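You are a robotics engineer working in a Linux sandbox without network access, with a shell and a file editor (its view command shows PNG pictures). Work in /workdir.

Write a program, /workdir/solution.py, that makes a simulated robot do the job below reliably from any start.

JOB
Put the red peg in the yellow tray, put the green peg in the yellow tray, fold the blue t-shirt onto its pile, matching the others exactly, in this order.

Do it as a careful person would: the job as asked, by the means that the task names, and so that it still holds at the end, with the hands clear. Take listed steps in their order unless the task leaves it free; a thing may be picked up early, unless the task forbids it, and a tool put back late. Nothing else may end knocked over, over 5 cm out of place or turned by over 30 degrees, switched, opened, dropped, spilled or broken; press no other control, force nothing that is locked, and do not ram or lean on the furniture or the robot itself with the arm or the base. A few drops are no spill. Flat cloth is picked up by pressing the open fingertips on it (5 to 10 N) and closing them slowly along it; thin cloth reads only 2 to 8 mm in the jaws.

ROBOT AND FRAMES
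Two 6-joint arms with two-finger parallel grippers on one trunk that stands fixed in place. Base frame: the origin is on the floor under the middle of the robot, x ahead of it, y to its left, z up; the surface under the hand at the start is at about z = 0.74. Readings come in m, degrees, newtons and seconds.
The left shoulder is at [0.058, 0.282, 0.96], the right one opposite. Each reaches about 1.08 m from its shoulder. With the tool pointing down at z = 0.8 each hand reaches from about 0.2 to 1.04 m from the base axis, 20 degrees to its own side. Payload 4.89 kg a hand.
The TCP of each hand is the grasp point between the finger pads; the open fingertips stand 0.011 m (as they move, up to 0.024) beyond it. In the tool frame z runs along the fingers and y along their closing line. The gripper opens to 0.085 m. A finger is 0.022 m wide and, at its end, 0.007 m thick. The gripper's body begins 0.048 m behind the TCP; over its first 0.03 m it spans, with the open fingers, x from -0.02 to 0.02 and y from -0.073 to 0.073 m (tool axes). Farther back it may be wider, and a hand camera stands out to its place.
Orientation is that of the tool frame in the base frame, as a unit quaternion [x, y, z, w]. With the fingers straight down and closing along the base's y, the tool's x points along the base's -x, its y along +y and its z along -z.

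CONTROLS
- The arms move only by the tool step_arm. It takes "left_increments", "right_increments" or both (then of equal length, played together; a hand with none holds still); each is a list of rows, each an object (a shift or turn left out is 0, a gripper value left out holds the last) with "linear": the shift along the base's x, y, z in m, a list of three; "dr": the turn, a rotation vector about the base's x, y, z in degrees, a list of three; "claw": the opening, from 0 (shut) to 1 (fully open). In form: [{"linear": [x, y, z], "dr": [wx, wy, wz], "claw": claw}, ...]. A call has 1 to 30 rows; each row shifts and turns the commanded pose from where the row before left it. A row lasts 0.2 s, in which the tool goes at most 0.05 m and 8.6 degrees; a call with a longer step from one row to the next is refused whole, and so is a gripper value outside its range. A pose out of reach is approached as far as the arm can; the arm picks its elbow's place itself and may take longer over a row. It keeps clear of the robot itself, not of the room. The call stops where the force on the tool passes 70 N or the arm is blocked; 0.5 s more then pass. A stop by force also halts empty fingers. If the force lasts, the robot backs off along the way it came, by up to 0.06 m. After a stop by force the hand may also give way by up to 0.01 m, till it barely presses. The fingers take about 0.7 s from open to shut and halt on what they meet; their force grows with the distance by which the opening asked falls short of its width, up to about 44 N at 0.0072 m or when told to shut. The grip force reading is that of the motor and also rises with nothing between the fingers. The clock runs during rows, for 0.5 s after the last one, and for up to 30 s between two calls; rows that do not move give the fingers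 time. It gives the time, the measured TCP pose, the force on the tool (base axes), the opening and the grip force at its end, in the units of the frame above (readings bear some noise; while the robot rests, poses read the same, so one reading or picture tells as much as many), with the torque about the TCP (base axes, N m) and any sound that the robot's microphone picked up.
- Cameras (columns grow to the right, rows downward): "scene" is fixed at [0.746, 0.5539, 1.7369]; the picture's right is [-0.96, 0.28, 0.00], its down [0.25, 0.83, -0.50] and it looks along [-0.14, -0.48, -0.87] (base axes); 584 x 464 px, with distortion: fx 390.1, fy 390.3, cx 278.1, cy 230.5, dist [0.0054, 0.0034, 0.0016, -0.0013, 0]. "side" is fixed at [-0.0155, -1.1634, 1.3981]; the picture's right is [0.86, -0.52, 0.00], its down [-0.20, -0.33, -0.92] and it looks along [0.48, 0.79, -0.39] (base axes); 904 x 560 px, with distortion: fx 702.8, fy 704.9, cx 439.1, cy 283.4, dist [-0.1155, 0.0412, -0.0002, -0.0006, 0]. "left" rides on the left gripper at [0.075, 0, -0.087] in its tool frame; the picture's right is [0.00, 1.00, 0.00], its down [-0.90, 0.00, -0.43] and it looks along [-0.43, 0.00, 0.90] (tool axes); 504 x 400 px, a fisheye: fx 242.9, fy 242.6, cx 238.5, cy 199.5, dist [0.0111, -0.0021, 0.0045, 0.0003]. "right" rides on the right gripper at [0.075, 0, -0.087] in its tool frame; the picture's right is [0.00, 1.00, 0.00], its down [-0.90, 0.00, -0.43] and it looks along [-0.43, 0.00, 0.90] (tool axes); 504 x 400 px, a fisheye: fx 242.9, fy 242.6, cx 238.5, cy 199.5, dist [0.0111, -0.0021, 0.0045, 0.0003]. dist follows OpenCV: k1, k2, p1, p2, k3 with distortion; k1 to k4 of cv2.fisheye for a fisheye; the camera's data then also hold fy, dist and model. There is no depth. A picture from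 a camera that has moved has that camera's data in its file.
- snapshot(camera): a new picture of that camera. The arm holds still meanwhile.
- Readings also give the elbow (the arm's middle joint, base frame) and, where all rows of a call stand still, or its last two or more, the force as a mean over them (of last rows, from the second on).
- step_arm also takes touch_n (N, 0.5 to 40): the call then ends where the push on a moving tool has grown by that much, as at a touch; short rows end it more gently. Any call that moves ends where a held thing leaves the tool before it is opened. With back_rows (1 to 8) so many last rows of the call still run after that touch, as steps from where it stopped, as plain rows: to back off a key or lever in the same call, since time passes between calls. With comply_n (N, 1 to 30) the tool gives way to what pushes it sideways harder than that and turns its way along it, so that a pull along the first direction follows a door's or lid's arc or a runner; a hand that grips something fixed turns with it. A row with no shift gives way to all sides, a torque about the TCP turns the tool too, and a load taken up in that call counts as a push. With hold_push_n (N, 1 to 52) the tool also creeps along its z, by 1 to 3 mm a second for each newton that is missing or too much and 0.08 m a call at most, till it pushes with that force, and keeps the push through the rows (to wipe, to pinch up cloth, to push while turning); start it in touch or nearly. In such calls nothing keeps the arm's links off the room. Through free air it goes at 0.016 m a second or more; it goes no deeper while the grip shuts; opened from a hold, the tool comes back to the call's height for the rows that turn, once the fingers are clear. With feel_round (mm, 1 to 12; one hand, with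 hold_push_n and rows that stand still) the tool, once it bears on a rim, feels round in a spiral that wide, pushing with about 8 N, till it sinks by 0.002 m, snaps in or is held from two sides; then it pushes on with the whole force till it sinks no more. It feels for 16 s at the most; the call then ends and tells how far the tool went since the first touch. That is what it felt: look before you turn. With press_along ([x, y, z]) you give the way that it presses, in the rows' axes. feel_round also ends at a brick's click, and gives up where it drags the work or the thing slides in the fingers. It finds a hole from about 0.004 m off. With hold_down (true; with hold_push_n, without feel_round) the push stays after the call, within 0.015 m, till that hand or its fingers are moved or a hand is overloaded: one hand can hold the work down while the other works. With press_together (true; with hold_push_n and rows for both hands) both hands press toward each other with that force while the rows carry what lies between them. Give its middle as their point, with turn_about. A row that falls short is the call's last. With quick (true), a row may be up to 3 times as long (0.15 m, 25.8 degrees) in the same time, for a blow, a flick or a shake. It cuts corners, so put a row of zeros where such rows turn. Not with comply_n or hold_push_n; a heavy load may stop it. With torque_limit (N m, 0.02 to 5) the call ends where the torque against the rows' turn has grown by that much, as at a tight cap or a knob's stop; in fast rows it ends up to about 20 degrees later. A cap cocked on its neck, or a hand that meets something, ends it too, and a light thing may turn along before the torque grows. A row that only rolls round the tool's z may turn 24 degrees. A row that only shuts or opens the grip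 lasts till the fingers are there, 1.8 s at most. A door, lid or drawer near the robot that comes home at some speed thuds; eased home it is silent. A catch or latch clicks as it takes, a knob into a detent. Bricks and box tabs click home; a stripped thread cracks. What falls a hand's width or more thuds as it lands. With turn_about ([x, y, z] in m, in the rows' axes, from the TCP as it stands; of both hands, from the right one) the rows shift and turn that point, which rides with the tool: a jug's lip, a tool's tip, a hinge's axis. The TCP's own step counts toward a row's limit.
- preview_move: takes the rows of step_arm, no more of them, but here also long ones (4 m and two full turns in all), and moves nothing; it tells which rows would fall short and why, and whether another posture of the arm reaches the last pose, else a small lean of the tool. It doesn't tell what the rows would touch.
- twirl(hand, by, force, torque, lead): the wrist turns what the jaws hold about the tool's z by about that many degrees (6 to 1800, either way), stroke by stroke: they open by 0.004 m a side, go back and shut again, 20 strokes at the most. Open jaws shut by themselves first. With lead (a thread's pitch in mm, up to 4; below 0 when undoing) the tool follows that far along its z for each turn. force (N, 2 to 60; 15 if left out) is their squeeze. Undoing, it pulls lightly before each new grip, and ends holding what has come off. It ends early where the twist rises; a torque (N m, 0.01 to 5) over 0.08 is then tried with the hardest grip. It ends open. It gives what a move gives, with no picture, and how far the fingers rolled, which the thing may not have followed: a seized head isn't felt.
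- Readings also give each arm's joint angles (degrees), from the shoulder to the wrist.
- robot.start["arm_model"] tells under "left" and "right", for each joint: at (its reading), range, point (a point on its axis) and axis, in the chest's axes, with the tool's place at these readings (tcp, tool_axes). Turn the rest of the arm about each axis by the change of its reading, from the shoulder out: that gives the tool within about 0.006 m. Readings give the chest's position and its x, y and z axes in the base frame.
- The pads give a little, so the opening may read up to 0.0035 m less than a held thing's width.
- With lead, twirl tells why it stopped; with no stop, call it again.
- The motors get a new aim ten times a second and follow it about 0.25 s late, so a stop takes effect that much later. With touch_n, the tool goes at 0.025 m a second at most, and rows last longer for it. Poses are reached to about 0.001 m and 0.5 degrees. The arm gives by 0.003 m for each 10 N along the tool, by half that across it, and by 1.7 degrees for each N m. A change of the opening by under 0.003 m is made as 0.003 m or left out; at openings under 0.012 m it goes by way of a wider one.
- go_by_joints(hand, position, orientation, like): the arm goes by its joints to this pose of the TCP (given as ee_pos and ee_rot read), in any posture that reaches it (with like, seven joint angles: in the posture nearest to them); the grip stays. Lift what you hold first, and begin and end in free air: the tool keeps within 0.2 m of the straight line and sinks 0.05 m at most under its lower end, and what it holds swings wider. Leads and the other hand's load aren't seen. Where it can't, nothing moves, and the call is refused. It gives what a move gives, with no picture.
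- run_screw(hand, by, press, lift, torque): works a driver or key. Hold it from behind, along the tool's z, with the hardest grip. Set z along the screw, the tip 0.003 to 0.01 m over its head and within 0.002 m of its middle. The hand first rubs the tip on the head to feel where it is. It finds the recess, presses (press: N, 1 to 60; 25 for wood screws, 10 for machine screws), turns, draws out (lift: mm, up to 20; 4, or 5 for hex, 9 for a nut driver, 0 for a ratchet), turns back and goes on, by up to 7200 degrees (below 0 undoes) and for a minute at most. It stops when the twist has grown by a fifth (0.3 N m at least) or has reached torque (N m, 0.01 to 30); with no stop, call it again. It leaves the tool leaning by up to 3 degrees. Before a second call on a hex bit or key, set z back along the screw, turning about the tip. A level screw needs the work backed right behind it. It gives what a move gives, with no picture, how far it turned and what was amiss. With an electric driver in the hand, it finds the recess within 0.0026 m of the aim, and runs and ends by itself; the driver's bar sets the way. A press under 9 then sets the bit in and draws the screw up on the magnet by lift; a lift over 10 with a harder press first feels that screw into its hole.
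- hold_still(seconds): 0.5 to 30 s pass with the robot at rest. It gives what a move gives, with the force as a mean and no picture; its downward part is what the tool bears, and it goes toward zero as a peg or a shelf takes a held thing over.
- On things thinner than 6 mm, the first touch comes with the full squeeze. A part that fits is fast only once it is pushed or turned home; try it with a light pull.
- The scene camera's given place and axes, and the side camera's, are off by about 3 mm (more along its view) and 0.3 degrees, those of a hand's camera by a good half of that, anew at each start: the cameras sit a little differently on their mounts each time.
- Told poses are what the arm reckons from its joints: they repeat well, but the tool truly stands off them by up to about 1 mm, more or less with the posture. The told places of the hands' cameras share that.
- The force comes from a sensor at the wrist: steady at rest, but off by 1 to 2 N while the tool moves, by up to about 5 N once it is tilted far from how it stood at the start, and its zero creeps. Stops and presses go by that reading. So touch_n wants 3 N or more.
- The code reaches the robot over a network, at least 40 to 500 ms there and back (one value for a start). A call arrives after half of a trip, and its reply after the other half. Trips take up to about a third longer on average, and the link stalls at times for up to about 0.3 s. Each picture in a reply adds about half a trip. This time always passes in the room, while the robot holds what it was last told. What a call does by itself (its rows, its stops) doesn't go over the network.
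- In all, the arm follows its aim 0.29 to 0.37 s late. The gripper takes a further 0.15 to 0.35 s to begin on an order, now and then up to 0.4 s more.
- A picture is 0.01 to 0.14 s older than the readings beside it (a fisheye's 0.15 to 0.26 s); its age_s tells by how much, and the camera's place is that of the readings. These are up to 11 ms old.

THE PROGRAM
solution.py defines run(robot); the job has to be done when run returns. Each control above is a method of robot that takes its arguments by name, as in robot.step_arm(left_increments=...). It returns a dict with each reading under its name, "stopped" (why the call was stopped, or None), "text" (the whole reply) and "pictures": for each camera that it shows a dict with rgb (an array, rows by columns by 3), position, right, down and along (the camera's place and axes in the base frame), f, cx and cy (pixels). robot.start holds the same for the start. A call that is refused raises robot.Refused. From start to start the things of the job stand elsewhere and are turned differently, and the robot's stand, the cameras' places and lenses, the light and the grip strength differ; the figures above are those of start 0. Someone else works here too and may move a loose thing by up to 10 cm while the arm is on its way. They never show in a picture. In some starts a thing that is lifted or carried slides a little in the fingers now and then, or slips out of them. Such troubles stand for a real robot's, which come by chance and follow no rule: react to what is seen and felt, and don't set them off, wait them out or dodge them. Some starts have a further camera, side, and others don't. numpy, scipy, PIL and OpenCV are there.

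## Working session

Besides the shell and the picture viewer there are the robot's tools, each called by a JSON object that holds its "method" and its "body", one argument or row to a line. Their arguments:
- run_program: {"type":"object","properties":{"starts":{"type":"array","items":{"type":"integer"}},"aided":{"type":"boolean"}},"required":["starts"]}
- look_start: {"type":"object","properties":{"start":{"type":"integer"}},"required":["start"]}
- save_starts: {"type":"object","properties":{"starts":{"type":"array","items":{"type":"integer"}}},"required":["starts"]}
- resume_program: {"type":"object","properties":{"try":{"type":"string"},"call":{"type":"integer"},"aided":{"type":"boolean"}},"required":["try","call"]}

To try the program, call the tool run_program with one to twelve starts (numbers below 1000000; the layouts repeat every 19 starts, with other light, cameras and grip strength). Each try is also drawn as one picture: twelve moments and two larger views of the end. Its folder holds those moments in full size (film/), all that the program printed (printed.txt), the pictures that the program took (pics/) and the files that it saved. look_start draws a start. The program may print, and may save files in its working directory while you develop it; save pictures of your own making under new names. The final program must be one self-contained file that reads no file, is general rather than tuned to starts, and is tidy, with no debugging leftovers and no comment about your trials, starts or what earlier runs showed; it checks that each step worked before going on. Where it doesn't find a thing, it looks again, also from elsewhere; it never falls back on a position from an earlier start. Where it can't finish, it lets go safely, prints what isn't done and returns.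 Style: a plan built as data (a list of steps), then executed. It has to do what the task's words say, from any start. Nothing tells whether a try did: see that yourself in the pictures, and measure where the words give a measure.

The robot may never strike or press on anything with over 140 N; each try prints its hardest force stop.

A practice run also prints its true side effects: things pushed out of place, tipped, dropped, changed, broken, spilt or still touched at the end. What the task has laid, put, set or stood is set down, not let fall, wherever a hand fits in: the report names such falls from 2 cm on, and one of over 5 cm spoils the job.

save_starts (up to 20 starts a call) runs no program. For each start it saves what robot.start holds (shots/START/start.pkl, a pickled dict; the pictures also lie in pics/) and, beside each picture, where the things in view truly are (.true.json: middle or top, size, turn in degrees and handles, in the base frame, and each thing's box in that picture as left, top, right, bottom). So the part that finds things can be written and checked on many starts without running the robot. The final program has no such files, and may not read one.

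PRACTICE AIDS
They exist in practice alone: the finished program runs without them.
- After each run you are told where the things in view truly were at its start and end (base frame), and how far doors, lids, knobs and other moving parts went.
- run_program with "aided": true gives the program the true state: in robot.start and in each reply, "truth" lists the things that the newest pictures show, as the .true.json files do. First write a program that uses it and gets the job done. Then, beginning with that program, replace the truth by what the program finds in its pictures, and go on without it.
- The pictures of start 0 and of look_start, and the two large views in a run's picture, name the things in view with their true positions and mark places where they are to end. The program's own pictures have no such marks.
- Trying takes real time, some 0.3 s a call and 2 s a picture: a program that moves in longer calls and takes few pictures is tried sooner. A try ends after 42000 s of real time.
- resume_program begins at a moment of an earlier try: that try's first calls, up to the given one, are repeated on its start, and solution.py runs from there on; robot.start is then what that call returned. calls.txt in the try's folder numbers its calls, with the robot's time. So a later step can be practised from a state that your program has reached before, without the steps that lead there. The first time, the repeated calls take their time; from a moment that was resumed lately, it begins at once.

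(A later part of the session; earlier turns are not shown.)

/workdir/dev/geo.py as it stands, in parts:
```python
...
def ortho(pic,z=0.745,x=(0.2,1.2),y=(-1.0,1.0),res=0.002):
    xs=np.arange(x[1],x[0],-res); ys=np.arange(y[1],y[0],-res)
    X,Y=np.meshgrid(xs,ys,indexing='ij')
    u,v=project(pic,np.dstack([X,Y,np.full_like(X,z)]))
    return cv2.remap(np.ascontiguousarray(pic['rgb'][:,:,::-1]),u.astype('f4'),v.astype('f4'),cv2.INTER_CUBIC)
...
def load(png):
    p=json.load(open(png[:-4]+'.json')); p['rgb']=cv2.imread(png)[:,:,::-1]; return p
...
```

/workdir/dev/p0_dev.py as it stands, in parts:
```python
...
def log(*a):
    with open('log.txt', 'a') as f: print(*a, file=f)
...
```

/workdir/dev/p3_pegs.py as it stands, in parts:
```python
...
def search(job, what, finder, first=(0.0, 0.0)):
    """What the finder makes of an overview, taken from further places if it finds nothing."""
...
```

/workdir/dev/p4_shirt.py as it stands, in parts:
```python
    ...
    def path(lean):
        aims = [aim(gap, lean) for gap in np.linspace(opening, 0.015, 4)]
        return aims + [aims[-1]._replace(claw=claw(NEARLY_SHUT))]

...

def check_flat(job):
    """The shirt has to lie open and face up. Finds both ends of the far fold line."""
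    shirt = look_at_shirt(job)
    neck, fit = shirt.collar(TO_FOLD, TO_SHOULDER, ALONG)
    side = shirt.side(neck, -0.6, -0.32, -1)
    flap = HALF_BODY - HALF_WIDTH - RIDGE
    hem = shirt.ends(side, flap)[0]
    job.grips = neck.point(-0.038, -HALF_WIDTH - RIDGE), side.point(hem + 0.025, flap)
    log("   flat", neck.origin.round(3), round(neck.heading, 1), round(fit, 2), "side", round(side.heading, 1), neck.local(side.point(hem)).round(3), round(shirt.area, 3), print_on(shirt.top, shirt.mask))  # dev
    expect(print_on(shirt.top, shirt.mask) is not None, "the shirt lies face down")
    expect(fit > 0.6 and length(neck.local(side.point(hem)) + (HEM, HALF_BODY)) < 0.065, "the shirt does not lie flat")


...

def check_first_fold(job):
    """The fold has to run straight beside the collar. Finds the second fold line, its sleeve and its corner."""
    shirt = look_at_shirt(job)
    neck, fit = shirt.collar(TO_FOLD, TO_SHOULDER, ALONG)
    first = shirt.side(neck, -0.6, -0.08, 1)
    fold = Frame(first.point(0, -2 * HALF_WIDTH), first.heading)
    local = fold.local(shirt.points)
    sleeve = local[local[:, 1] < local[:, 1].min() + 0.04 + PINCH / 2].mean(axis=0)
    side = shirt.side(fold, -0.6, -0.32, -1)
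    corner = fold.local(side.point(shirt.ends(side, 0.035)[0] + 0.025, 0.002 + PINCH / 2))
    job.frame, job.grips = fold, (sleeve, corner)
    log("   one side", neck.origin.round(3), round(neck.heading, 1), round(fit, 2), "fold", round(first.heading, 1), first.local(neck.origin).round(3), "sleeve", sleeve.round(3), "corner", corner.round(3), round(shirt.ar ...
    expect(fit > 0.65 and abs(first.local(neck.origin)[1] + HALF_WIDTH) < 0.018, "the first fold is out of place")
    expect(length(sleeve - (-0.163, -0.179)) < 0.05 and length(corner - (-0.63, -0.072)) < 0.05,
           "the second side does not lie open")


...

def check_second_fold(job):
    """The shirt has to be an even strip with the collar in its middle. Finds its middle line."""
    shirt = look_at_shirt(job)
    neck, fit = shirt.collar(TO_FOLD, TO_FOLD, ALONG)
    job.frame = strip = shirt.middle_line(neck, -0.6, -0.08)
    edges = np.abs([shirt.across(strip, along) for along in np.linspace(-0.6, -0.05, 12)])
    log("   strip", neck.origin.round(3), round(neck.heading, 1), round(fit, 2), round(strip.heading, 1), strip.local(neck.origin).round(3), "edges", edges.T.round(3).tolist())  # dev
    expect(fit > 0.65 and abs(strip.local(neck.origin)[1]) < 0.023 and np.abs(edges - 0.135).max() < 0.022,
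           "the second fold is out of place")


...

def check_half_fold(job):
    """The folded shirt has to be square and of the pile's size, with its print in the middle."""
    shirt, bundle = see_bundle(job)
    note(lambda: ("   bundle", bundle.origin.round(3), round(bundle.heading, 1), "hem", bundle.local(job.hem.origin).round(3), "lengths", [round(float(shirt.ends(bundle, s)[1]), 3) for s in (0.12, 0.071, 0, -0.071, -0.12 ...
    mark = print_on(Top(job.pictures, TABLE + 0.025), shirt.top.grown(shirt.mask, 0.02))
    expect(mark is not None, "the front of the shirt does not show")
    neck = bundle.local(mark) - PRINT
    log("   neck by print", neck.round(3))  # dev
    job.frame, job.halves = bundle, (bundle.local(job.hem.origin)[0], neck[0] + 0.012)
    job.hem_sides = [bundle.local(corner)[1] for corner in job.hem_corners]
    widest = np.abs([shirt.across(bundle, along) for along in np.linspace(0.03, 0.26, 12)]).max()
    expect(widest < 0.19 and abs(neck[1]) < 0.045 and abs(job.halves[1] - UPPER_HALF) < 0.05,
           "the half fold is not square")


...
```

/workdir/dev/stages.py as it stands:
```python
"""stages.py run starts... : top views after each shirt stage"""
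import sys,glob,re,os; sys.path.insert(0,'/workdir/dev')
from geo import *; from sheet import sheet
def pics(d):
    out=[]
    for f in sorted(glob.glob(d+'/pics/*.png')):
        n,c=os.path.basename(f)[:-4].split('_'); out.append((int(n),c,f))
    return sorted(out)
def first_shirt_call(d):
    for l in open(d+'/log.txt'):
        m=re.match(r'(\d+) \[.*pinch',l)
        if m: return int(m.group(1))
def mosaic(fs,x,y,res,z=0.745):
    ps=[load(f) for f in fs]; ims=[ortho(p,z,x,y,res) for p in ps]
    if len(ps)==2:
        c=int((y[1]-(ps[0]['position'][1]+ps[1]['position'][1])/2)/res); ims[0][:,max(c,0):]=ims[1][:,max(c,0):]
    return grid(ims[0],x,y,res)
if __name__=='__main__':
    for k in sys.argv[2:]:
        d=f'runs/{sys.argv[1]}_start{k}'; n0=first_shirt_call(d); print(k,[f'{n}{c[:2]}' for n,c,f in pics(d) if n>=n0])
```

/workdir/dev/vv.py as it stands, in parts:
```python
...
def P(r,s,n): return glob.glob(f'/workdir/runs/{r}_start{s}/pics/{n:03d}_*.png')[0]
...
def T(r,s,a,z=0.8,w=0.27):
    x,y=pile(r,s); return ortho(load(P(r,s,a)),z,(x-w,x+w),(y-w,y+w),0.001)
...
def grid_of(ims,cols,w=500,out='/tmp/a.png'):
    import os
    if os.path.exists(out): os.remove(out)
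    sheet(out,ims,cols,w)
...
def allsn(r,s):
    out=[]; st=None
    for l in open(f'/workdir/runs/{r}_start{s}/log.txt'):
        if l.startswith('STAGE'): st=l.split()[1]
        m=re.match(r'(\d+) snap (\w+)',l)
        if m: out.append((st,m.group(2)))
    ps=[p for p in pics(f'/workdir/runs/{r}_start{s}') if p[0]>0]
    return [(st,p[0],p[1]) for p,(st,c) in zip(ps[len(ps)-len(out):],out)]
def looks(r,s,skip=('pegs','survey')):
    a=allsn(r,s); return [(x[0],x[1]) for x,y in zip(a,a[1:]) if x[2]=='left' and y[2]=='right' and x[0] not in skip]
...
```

View /tmp/b.png

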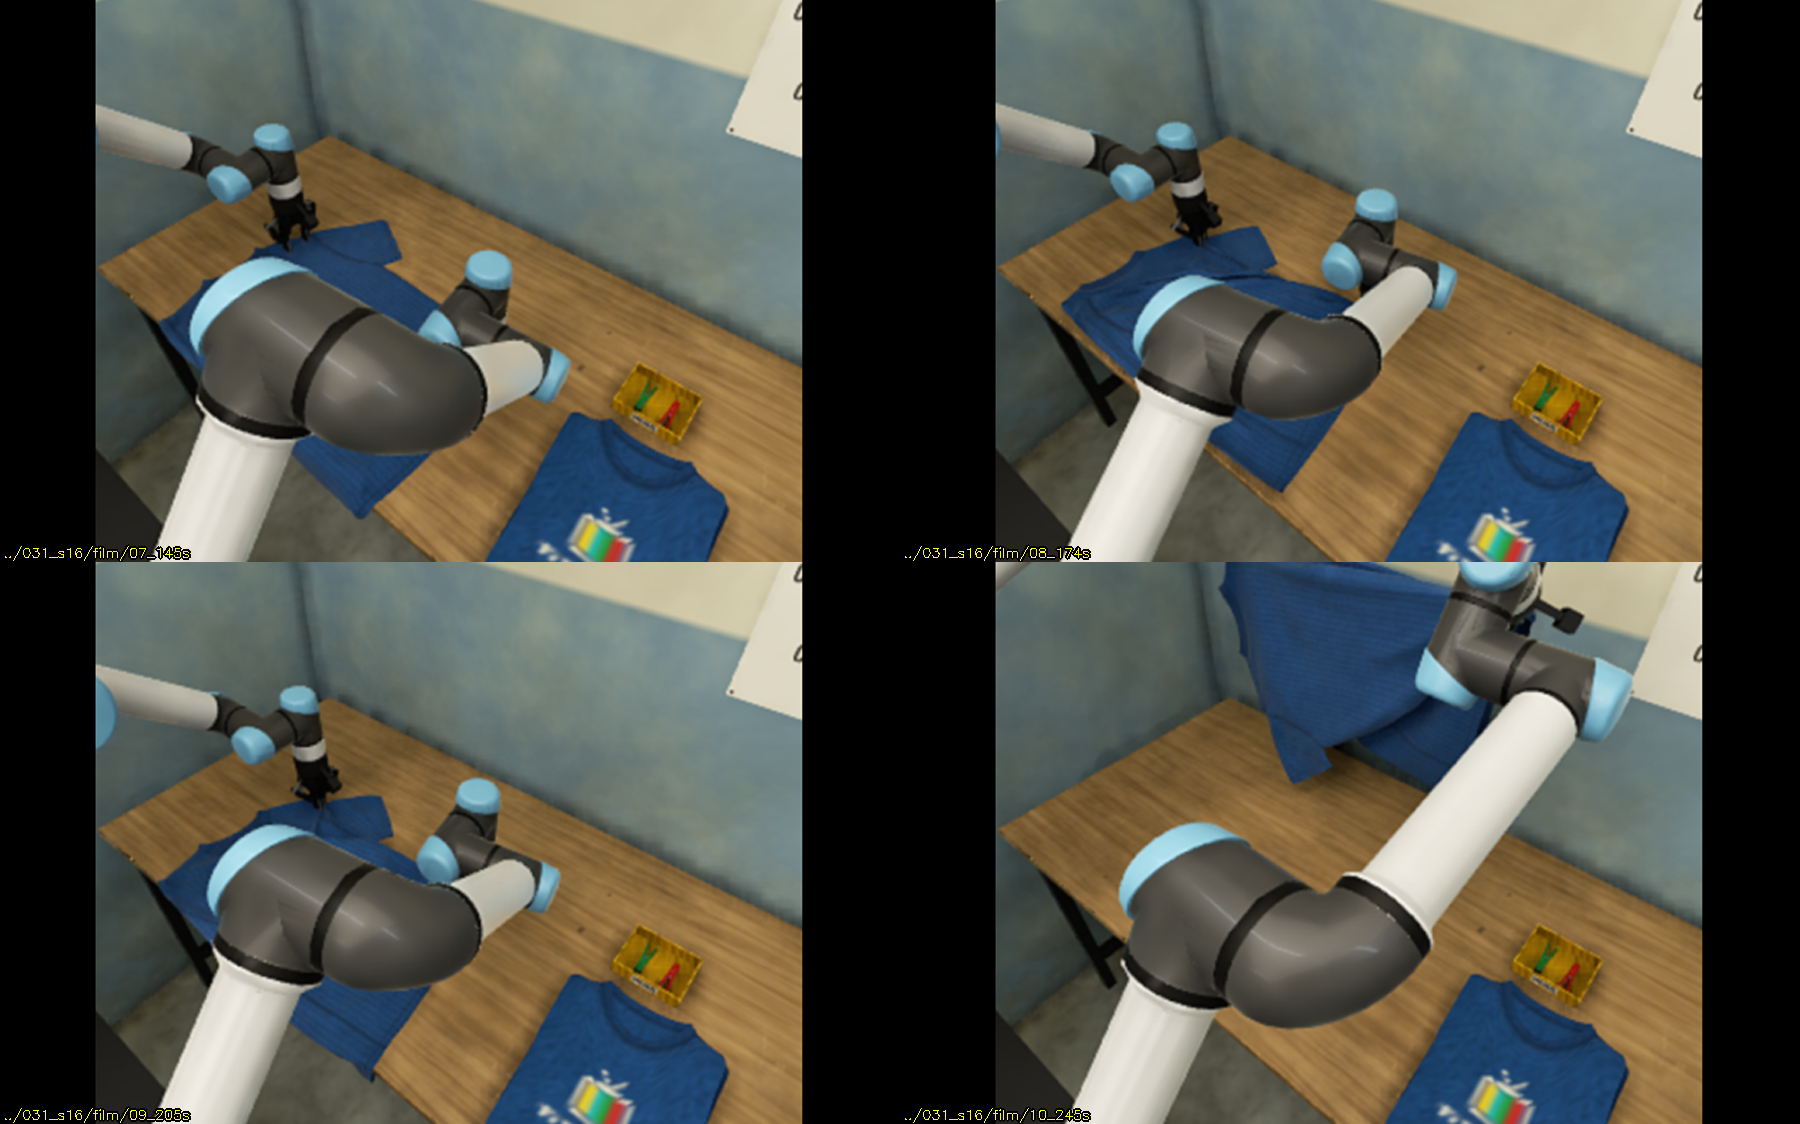

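```bash
cd /workdir/dev; cat > /tmp/v1.py <<'E'
import sys; sys.path.insert(0,"/workdir/dev")
from vv import *
for r,s in (('012',14),('015',10),('017',17)):
    print(r,s,looks(r,s))
    for l in open(f'/workdir/runs/{r}_start{s}/log.txt'):
        if re.search('snap (left)|flat|one side',l): print('   ',l.strip()[:150])
E
python3 /tmp/v1.py | cut -c1-260
```

```text
012 14 [(None, 2), (None, 5), (None, 9), (None, 12), (None, 28), (None, 31), (None, 50), (None, 54), (None, 57), (None, 61), (None, 76), (None, 80), (None, 96), (None, 99), (None, 117), (None, 120), ('spread_shirt', 124), ('fold_first_side', 145), ('fold_secon
    2 snap left
    5 snap left
    8 snap left
    11 snap left
    14 snap left
    23 snap left
    26 snap left
    41 snap left
    44 snap left
    47 snap left
    50 snap left
    53 snap left
    62 snap left
    65 snap left
    78 snap left
    81 snap left
    96 snap left
    99 snap left
    102 snap left
    119 snap left
    flat [0.652 0.396] 91.2 0.88 side 82.9 [-0.676 -0.177] 0.289
    129 snap left
    one side [0.603 0.413] 91.2 0.93 fold 88.7 [ 0.005 -0.113] sleeve [-0.243 -0.161] corner [-0.549 -0.145] 0.264
    138 snap left
    147 snap left
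015 10 [(None, 2), (None, 5), (None, 21), (None, 41), (None, 44), (None, 64), ('spread_shirt', 67), ('fold_first_side', 90), ('fold_second_side', 103), ('fold_in_half', 113), ('lay_on_pile', 125)]
    2 snap left
    5 snap left
    8 snap left
    17 snap left
    32 snap left
    35 snap left
    50 snap left
    53 snap left
    70 snap left
    flat [0.558 0.379] 92.8 0.92 side 88.2 [-0.656 -0.208] 0.293
    80 snap left
    one side [0.557 0.417] 92.7 0.91 fold 89.5 [ 0.006 -0.113] sleeve [-0.252 -0.156] corner [-0.529 -0.14 ] 0.258
    89 snap left
    98 snap left
017 17 [(None, 2), (None, 6), (None, 26), (None, 30), (None, 46), (None, 67), ('spread_shirt', 70), ('fold_first_side', 95), ('fold_second_side', 109), ('fold_in_half', 121), ('fold_in_half', 127), ('lay_on_pile', 137), ('lay_on_pile', 143)]
    2 snap left
    5 snap left
    20 snap left
    23 snap left
    26 snap left
    35 snap left
    50 snap left
    53 snap left
    72 snap left
    flat [0.565 0.425] 92.0 0.96 side 89.0 [-0.665 -0.211] 0.305
    83 snap left
    one side [0.514 0.438] 91.7 0.95 fold 90.0 [ 0.004 -0.126] sleeve [-0.249 -0.163] corner [-0.544 -0.148] 0.262
    93 snap left
    98 snap left
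    107 snap left
    112 snap left
```

```bash
cd /workdir/dev; cat > /tmp/v1.py <<'E'
import sys; sys.path.insert(0,"/workdir/dev")
from vv import *
C=[]
for r,s in (('012',14),('015',10),('017',17),('022',11),('031',16),('031',4)):
    L=dict(looks(r,s)[::-1])
    a,b=(L['check_flat'],L['check_first_fold']) if 'check_flat' in L else (L['fold_first_side'],L['fold_second_side'])
    C.append((r,s,a,b))
def Z(r,s,n):
    im=ortho(load(P(r,s,n+1)),0.745,(0.33,0.93),(-0.35,0.05),0.001)
    l=cv2.cvtColor(im,cv2.COLOR_BGR2LAB); l[...,0]=cv2.createCLAHE(5,(3,3)).apply(l[...,0]); im=cv2.cvtColor(l,cv2.COLOR_LAB2BGR)
    return cv2.putText(im,f'{r}/{s}',(5,25),0,.8,(0,0,255),2)
ims=[Z(r,s,a) for r,s,a,b in C]+[Z(r,s,b) for r,s,a,b in C]
grid_of(ims,6,330)
E
python3 /tmp/v1.py | cut -c1-260
```

```text
(no output)
```

View /tmp/a.png

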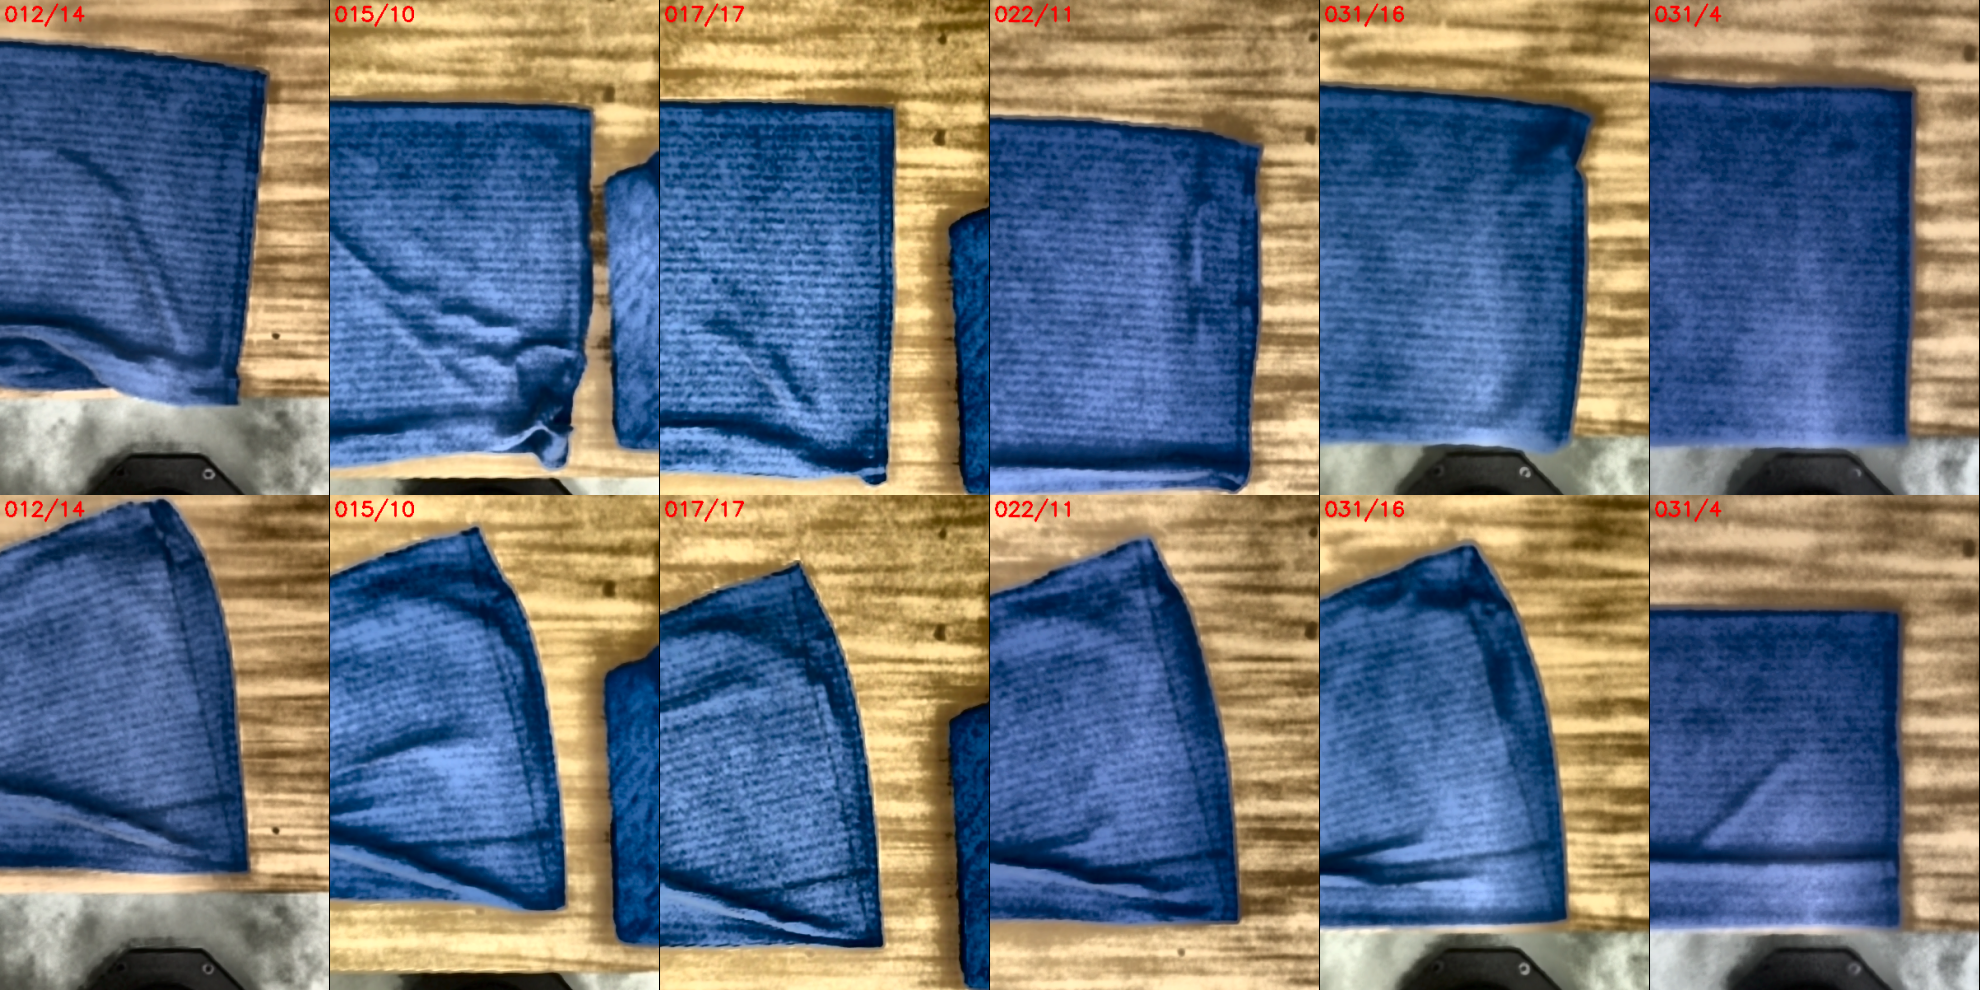

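```bash
cd /workdir
for d in 012_start14 015_start10 017_start17; do echo $d; awk '/   flat/{f=1} f{print} /one side/{exit}' runs/$d/log.txt | grep -v '     T ' | grep -o 'rows=[0-9]*\|w [0-9.]* ff [0-9.]*' | paste - - - ; done
cat > /tmp/w.py <<'E'
import glob,re
for d in sorted(glob.glob('runs/0[23]*_start*')):
    try: L=open(d+'/log.txt').read().splitlines()
    except: continue
    out=[];last=None
    for i,l in enumerate(L):
        m=re.match(r'\d+ \[(.*?)\].*\| l .* F (\[.*?\]) w ([\d.]+) ff ([\d.]+) \| r .* F (\[.*?\]) w ([\d.]+) ff ([\d.]+)',l)
        if m:
            if m.group(1).startswith('take_cloth'): last=f"{m.group(1).split('<')[1].split('_')[1][:4]} {float(m.group(3))*1000:.1f}({float(m.group(4)):.0f})/{float(m.group(6))*1000:.1f}({float(m.group(7)):.0f})"
            elif last: out.append(last); last=None
        if l.startswith('   flat'): m=re.search(r'\] ([\d.]+) ([\d.]+) side ([\d.]+)',l); out.append(f'<{float(m.group(3))-float(m.group(1)):+.1f}>')
    if out: print(d[5:],' '.join(out[:9]))
E
python3 /tmp/w.py
```

```text
012_start14
rows=12	w 0.0395 ff 0.0	w 0.04 ff 0.1
rows=4	w 0.006 ff 5.0	w 0.0045 ff 5.8
rows=15	w 0.0032 ff 20.4	w 0.0027 ff 3.2
rows=20	w 0.0032 ff 20.5	w 0.0032 ff 2.9
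rows=3	w 0.0352 ff 0.0	w 0.0352 ff 0.1
rows=11	w 0.0853 ff 0.1	w 0.0848 ff 0.1
015_start10
rows=12	w 0.04 ff 0.1	w 0.0407 ff 0.1
rows=4	w 0.0043 ff 6.0	w 0.0032 ff 4.0
rows=15	w 0.0041 ff 5.6	w 0.0028 ff 2.7
rows=20	w 0.0041 ff 4.9	w 0.0028 ff 3.3
rows=3	w 0.0351 ff 0.0	w 0.0349 ff 0.1
rows=11	w 0.0853 ff 0.1	w 0.0853 ff 0.1
017_start17
rows=12	w 0.0402 ff 0.0	w 0.0402 ff 0.2
rows=4	w 0.0035 ff 15.6	w 0.0023 ff 7.7
rows=2	w 0.0035 ff 15.3	w 0.0023 ff 7.2
rows=15	w 0.0035 ff 15.3	w 0.0023 ff 7.5
rows=21	w 0.0035 ff 14.9	w 0.0027 ff 7.1
rows=3	w 0.0355 ff 0.2	w 0.0347 ff 0.1
rows=12	w 0.085 ff 0.0	w 0.085 ff 0.1
020_start20 shir 5.1(8)/3.9(31) shir 4.5(5)/3.6(32) <-1.5> firs 3.6(32)/3.9(32) seco 4.8(5)/3.6(25) in 3.9(32)/6.9(8) on 10.5(29)/8.4(18)
020_start21 shir 4.3(6)/4.0(23) shir 4.0(4)/3.6(23) <-1.8> firs 3.6(23)/4.9(14) seco 4.0(23)/3.6(23) in 2.9(23)/4.3(23) on 11.2(23)/8.8(17)
020_start23 shir 4.1(12)/4.1(30) shir 4.1(12)/3.5(31) <+1.1> firs 5.2(6)/4.1(12) seco 3.2(31)/6.1(4) in 3.5(30)/3.5(31) on 12.8(29)/7.5(21)
020_start25 shir 3.5(22)/6.1(2) shir 3.5(22)/4.8(10) <+0.5> firs 3.5(22)/4.0(22) seco 5.6(3)/3.5(21) in 4.5(21)/3.5(22) on 11.5(21)/9.9(21)
020_start32 shir 3.1(31)/4.1(31) shir 3.1(31)/4.3(7) <-0.9> firs 3.1(30)/3.1(31) seco 4.1(31)/4.1(11) in 4.8(11)/5.3(12) on 12.5(29)/8.9(18)
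020_start37 shir 3.1(32)/3.6(36) shir 3.1(31)/5.5(6) <-2.4> firs 4.1(13)/4.1(12) seco 3.1(36)/5.3(8) in 3.6(36)/4.3(36) on 10.3(33)/10.3(36)
022_start1 heap 3.6(19)/3.6(18) heap 3.2(19)/4.0(45) <-3.4> firs 3.2(45)/3.2(45) seco 3.2(44)/3.6(45) over 4.0(17)/7.2(12) <+1.4> firs 3.2(45)/3.6(45) seco 3.2(45)/3.6(44)
022_start11 heap 3.2(24)/4.3(25) heap 3.2(24)/4.3(25) <-0.3> firs 3.2(25)/3.2(10) over 3.2(25)/3.6(19) <+8.6> over 3.2(24)/4.3(25) <+10.3> over 4.3(25)/4.0(25)
022_start12 heap 3.6(10)/3.6(27) heap 3.6(10)/4.0(28) <-1.7> firs 3.6(17)/3.6(26) over 3.6(28)/4.0(11) <+0.7> firs 3.6(28)/4.0(10) seco 3.2(28)/3.2(28) in 4.3(28)/3.6(28)
022_start2 heap 2.0(20)/6.4(13) heap 2.0(20)/2.9(20)Traceback (most recent call last):
  File "/tmp/w.py", line 9, in <module>
    if m.group(1).startswith('take_cloth'): last=f"{m.group(1).split('<')[1].split('_')[1][:4]} {float(m.group(3))*1000:.1f}({float(m.group(4)):.0f})/{float(m.group(6))*1000:.1f}({float(m.group(7)):.0f})"
                                                    ~~~~~~~~~~~~~~~~~~~~~~~~~~~~~~~~~~~^^^
IndexError: list index out of range
```

```bash
cd /workdir/dev; cat > /tmp/v1.py <<'E'
import sys; sys.path.insert(0,"/workdir/dev")
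from vv import *
rows=[[],[],[],[]]
for s in (4,6,14,2,8):
    a=[x for x in allsn('031',s) if x[0]=='pat_test']
    R=[x[1] for x in a if x[2]=='right']; Sc=[x[1] for x in a if x[2]=='scene']
    rows[0].append(T('031',s,R[0],w=0.24)); rows[1].append(T('031',s,R[1],w=0.24))
grid_of(rows[0]+rows[1],5,390)
E
python3 /tmp/v1.py | cut -c1-260
```

```text
(no output)
```

View /tmp/a.png

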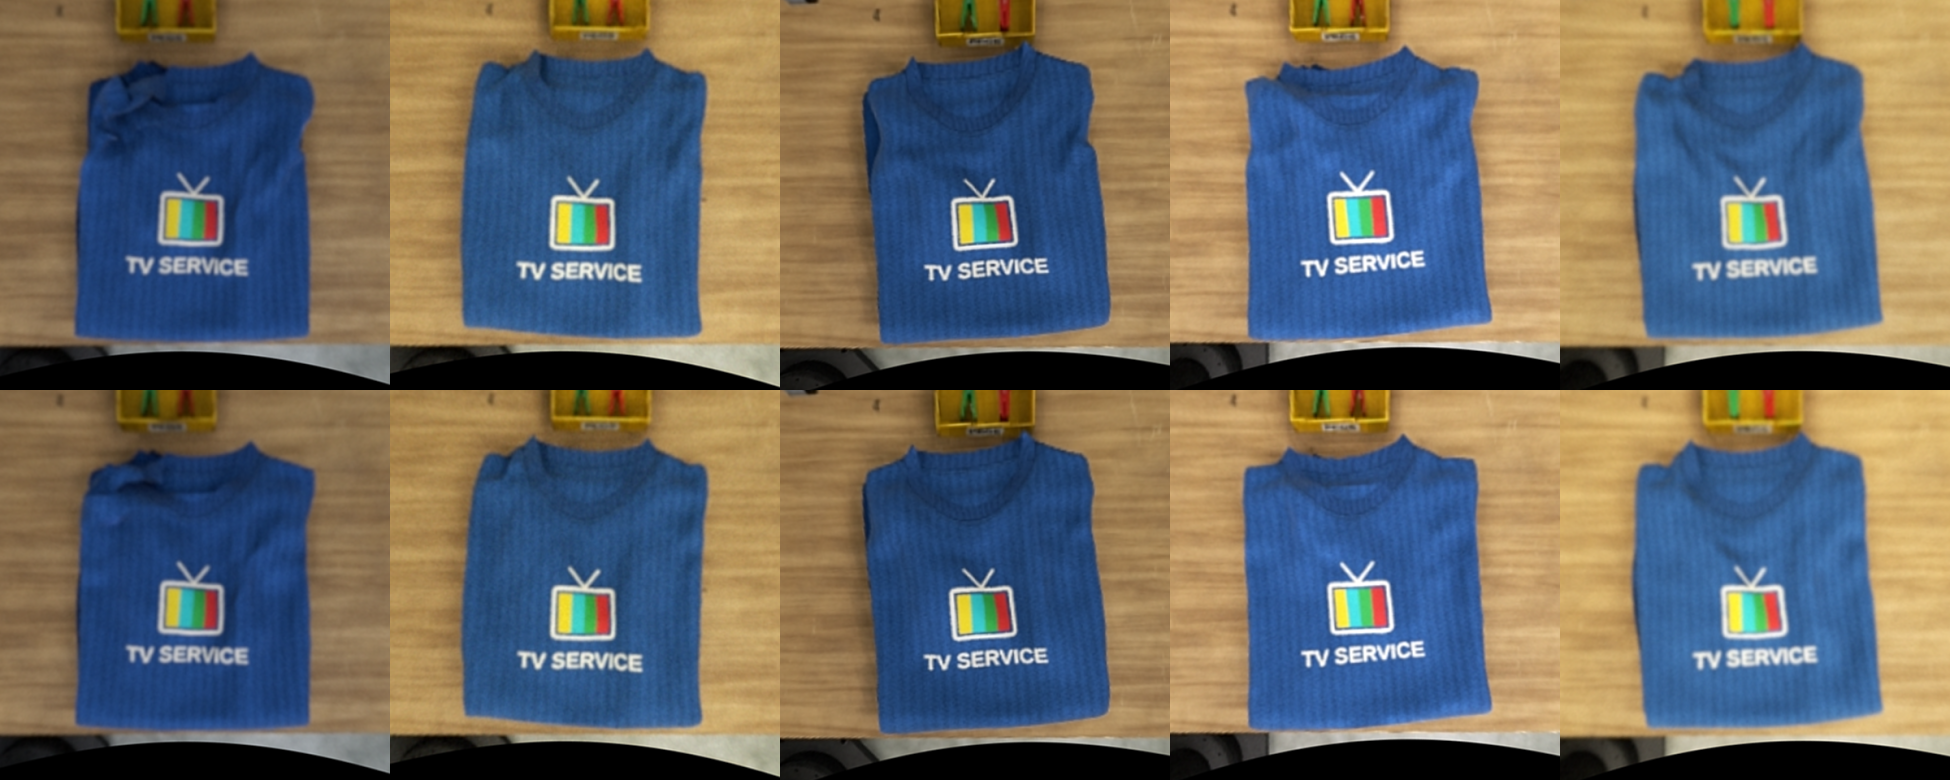

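```bash
cd /workdir; sed -i "s/m.group(1).split('<')\[1\].split('_')\[1\]\[:4\]/m.group(1).split('<')[1].split('_')[-1 if 'un' in m.group(1) else 1][:4]/" /tmp/w.py; python3 /tmp/w.py | tail -28
cd dev; cat > /tmp/v1.py <<'E'
import sys; sys.path.insert(0,"/workdir/dev")
from vv import *
rows=[[],[],[],[]]
for r,s in (('031',4),('030',5),('031',2),('031',14),('031',8)):
    L=dict(looks(r,s))
    rows[0].append(cv2.putText(ortho(load(P(r,s,L['check_second_fold'])),0.75,(0.33,0.78),(0.1,0.55),0.001),f'{r}/{s}',(5,25),0,.8,(0,0,255),2))
    rows[1].append(ortho(load(P(r,s,L['check_half_fold']+1)),0.765,(0.33,0.78),(-0.32,0.13),0.001))
grid_of(rows[0]+rows[1],5,390)
E
python3 /tmp/v1.py | cut -c1-260
```

```text
022_start12 heap 3.6(10)/3.6(27) heap 3.6(10)/4.0(28) <-1.7> firs 3.6(17)/3.6(26) over 3.6(28)/4.0(11) <+0.7> firs 3.6(28)/4.0(10) seco 3.2(28)/3.2(28) in 4.3(28)/3.6(28)
022_start2 heap 2.0(20)/6.4(13) heap 2.0(20)/2.9(20)
022_start4 heap 2.8(33)/3.2(38) heap 2.8(34)/6.0(14) <-0.4> firs 3.2(37)/3.2(37) seco 2.8(38)/3.6(37) in 4.0(38)/3.6(38) unfo 5.6(26)/4.4(38) <-8.8>
022_start7 heap 3.2(32)/3.6(33) heap 3.2(32)/4.4(33) <+0.0> over 3.6(13)/3.6(33) <+1.6> over 3.6(27)/4.0(10) <+2.8> firs 3.6(32)/3.6(33) seco 3.2(33)/3.2(33)
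023_start22 heap 3.1(22)/4.3(22) heap 3.1(22)/3.6(22) <+3.5> firs 3.6(22)/3.6(22) seco 3.1(22)/3.6(22) in 4.8(22)/4.1(22) on 10.3(21)/9.1(22)
023_start27 heap 3.2(39)/3.8(39) heap 3.2(39)/3.8(39) <-1.2> firs 3.2(38)/3.2(39) seco 3.8(34)/3.2(39) in 3.8(38)/3.5(38) on 8.4(39)/9.5(38)
023_start33 heap 3.3(43)/3.3(43) heap 3.3(43)/4.1(43) <-1.4> firs 3.3(43)/3.3(43) seco 3.3(43)/3.7(26) in 6.3(26)/3.7(40) on 9.2(31)/7.8(32)
023_start39 heap 3.2(42)/3.2(32) heap 3.2(42)/4.4(23) <+1.3> firs 3.2(44)/3.2(44) seco 3.2(44)/3.6(27) in 4.0(37)/3.2(44) on 12.4(44)/8.4(36)
023_start40 heap 3.2(30)/4.0(30) heap 3.2(30)/3.6(30) <-1.0> firs 3.6(30)/3.6(29) seco 3.6(27)/3.6(30) in 4.0(20)/4.8(29) on 7.5(22)/10.0(30)
023_start53 heap 3.3(21)/4.0(20) heap 3.3(21)/4.0(21) <-1.0> firs 4.0(21)/3.6(21) seco 3.6(18)/3.6(21) in 5.0(21)/4.3(20) on 12.5(21)/11.9(19)
027_start24 heap 3.2(32)/4.0(31) heap 3.2(32)/4.0(31) <-1.6> firs 3.2(31)/4.0(32) seco 3.2(32)/3.2(32) in 2.8(32)/4.0(27) on 10.4(32)/7.2(20)
027_start26 heap 3.2(26)/4.4(26) heap 3.2(26)/3.6(26) <+0.0> firs 4.7(17)/3.6(25) seco 3.6(25)/3.6(25) in 4.7(16)/4.0(21) on 7.2(26)/9.1(26)
027_start28 heap 3.5(18)/4.0(28) heap 3.5(17)/5.1(22) <-0.6> firs 3.2(28)/4.0(28) seco 3.5(28)/3.5(28) in 4.5(18)/4.8(23) on 12.5(28)/8.8(28)
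027_start29 heap 3.5(24)/3.5(26) heap 3.5(24)/6.1(18) <-1.3> firs 3.2(26)/4.5(16) seco 3.8(26)/3.2(26) in 3.8(16)/5.8(18) on 8.0(21)/8.3(20)
027_start30 heap 3.2(32)/3.5(30) heap 3.2(31)/3.8(32) <+1.2> firs 3.2(27)/3.5(32) seco 3.2(32)/3.5(32) in 4.8(19)/3.8(32) on 8.3(31)/7.7(23)
027_start35 heap 2.0(28)/3.2(37) heap 2.0(28)/5.9(20) <-0.8> firs 4.0(25)/3.6(36) seco 3.2(37)/3.2(37) in 4.3(37)/3.6(37) on 10.4(36)/7.6(24)
030_start0 heap 3.2(44)/3.2(43) heap 3.2(44)/3.6(16) <+0.2> over 3.2(41)/3.2(45) <+2.0> over 2.4(44)/3.2(44) <-0.6> firs 3.2(40)/4.0(26) seco 3.2(44)/3.2(44)
030_start12 heap 3.2(28)/3.2(28) heap 3.2(28)/3.6(28) <+0.8> firs 3.6(27)/3.6(28) over 4.0(24)/3.6(23) <-0.4> firs 3.6(28)/3.6(28) seco 3.2(28)/3.6(28) in 5.0(28)/4.3(21)
030_start13 heap 3.2(18)/3.5(17) heap 3.2(18)/4.0(27) <-1.2> firs 3.5(27)/3.5(27) seco 3.5(20)/4.0(27) in 6.0(21)/5.5(20) on 8.8(18)/8.8(27)
030_start17 heap 3.1(45)/3.5(44) heap 3.1(45)/3.5(45) <-2.4> firs 3.1(44)/3.5(44) seco 3.1(45)/3.1(44) over 5.1(45)/6.6(28) <+2.1> firs 3.1(30)/3.5(45) seco 3.1(46)/3.9(34)
030_start18 heap 3.3(26)/4.1(25) heap 3.3(25)/3.3(26) <+0.5> firs 3.7(26)/3.7(26) seco 4.1(26)/4.1(26) in 4.8(26)/5.2(18) on 9.2(26)/7.0(26)
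030_start5 heap 3.5(21)/3.5(22) heap 3.2(22)/3.5(22) <+0.0> firs 3.5(22)/3.5(22) seco 3.5(22)/3.5(22) in 2.9(19)/4.0(21) on 9.9(21)/10.4(21)
031_start14 heap 3.2(21)/4.5(20) heap 3.2(21)/3.2(22) <-1.3> firs 3.5(21)/4.5(20) seco 3.5(21)/4.0(20) in 4.7(21)/4.5(20) on 12.5(20)/8.5(19)
031_start16 heap 2.9(43)/3.1(43) heap 2.9(43)/4.4(43) <-1.2> firs 3.9(42)/2.3(42) over 3.1(42)/3.1(43) <+15.4> over 3.1(43)/3.6(43) <+15.5> over 3.1(43)/3.9(40)
031_start2 heap 3.2(20)/3.6(20) heap 3.2(20)/3.6(20) <-0.9> firs 3.6(20)/4.0(20) seco 3.6(20)/3.6(20) in 3.6(19)/5.2(20) on 11.2(18)/10.4(19)
031_start4 heap 3.2(32)/3.2(38) heap 2.8(32)/4.0(38) <-1.0> firs 3.2(38)/3.2(38) seco 3.2(38)/3.6(25) in 2.4(28)/5.2(27) on 9.6(38)/8.4(32)
031_start6 heap 3.3(26)/3.6(26) heap 3.3(26)/4.3(26) <-3.0> firs 3.3(26)/4.0(26) seco 3.3(24)/3.6(26) in 4.0(26)/5.3(24) on 7.9(24)/10.6(24)
031_start8 heap 2.7(41)/3.7(41) heap 2.7(41)/4.4(41) <+0.6> firs 3.1(40)/4.4(41) seco 3.1(41)/3.7(41) in 4.1(41)/3.7(34) on 10.9(38)/8.5(31)
```

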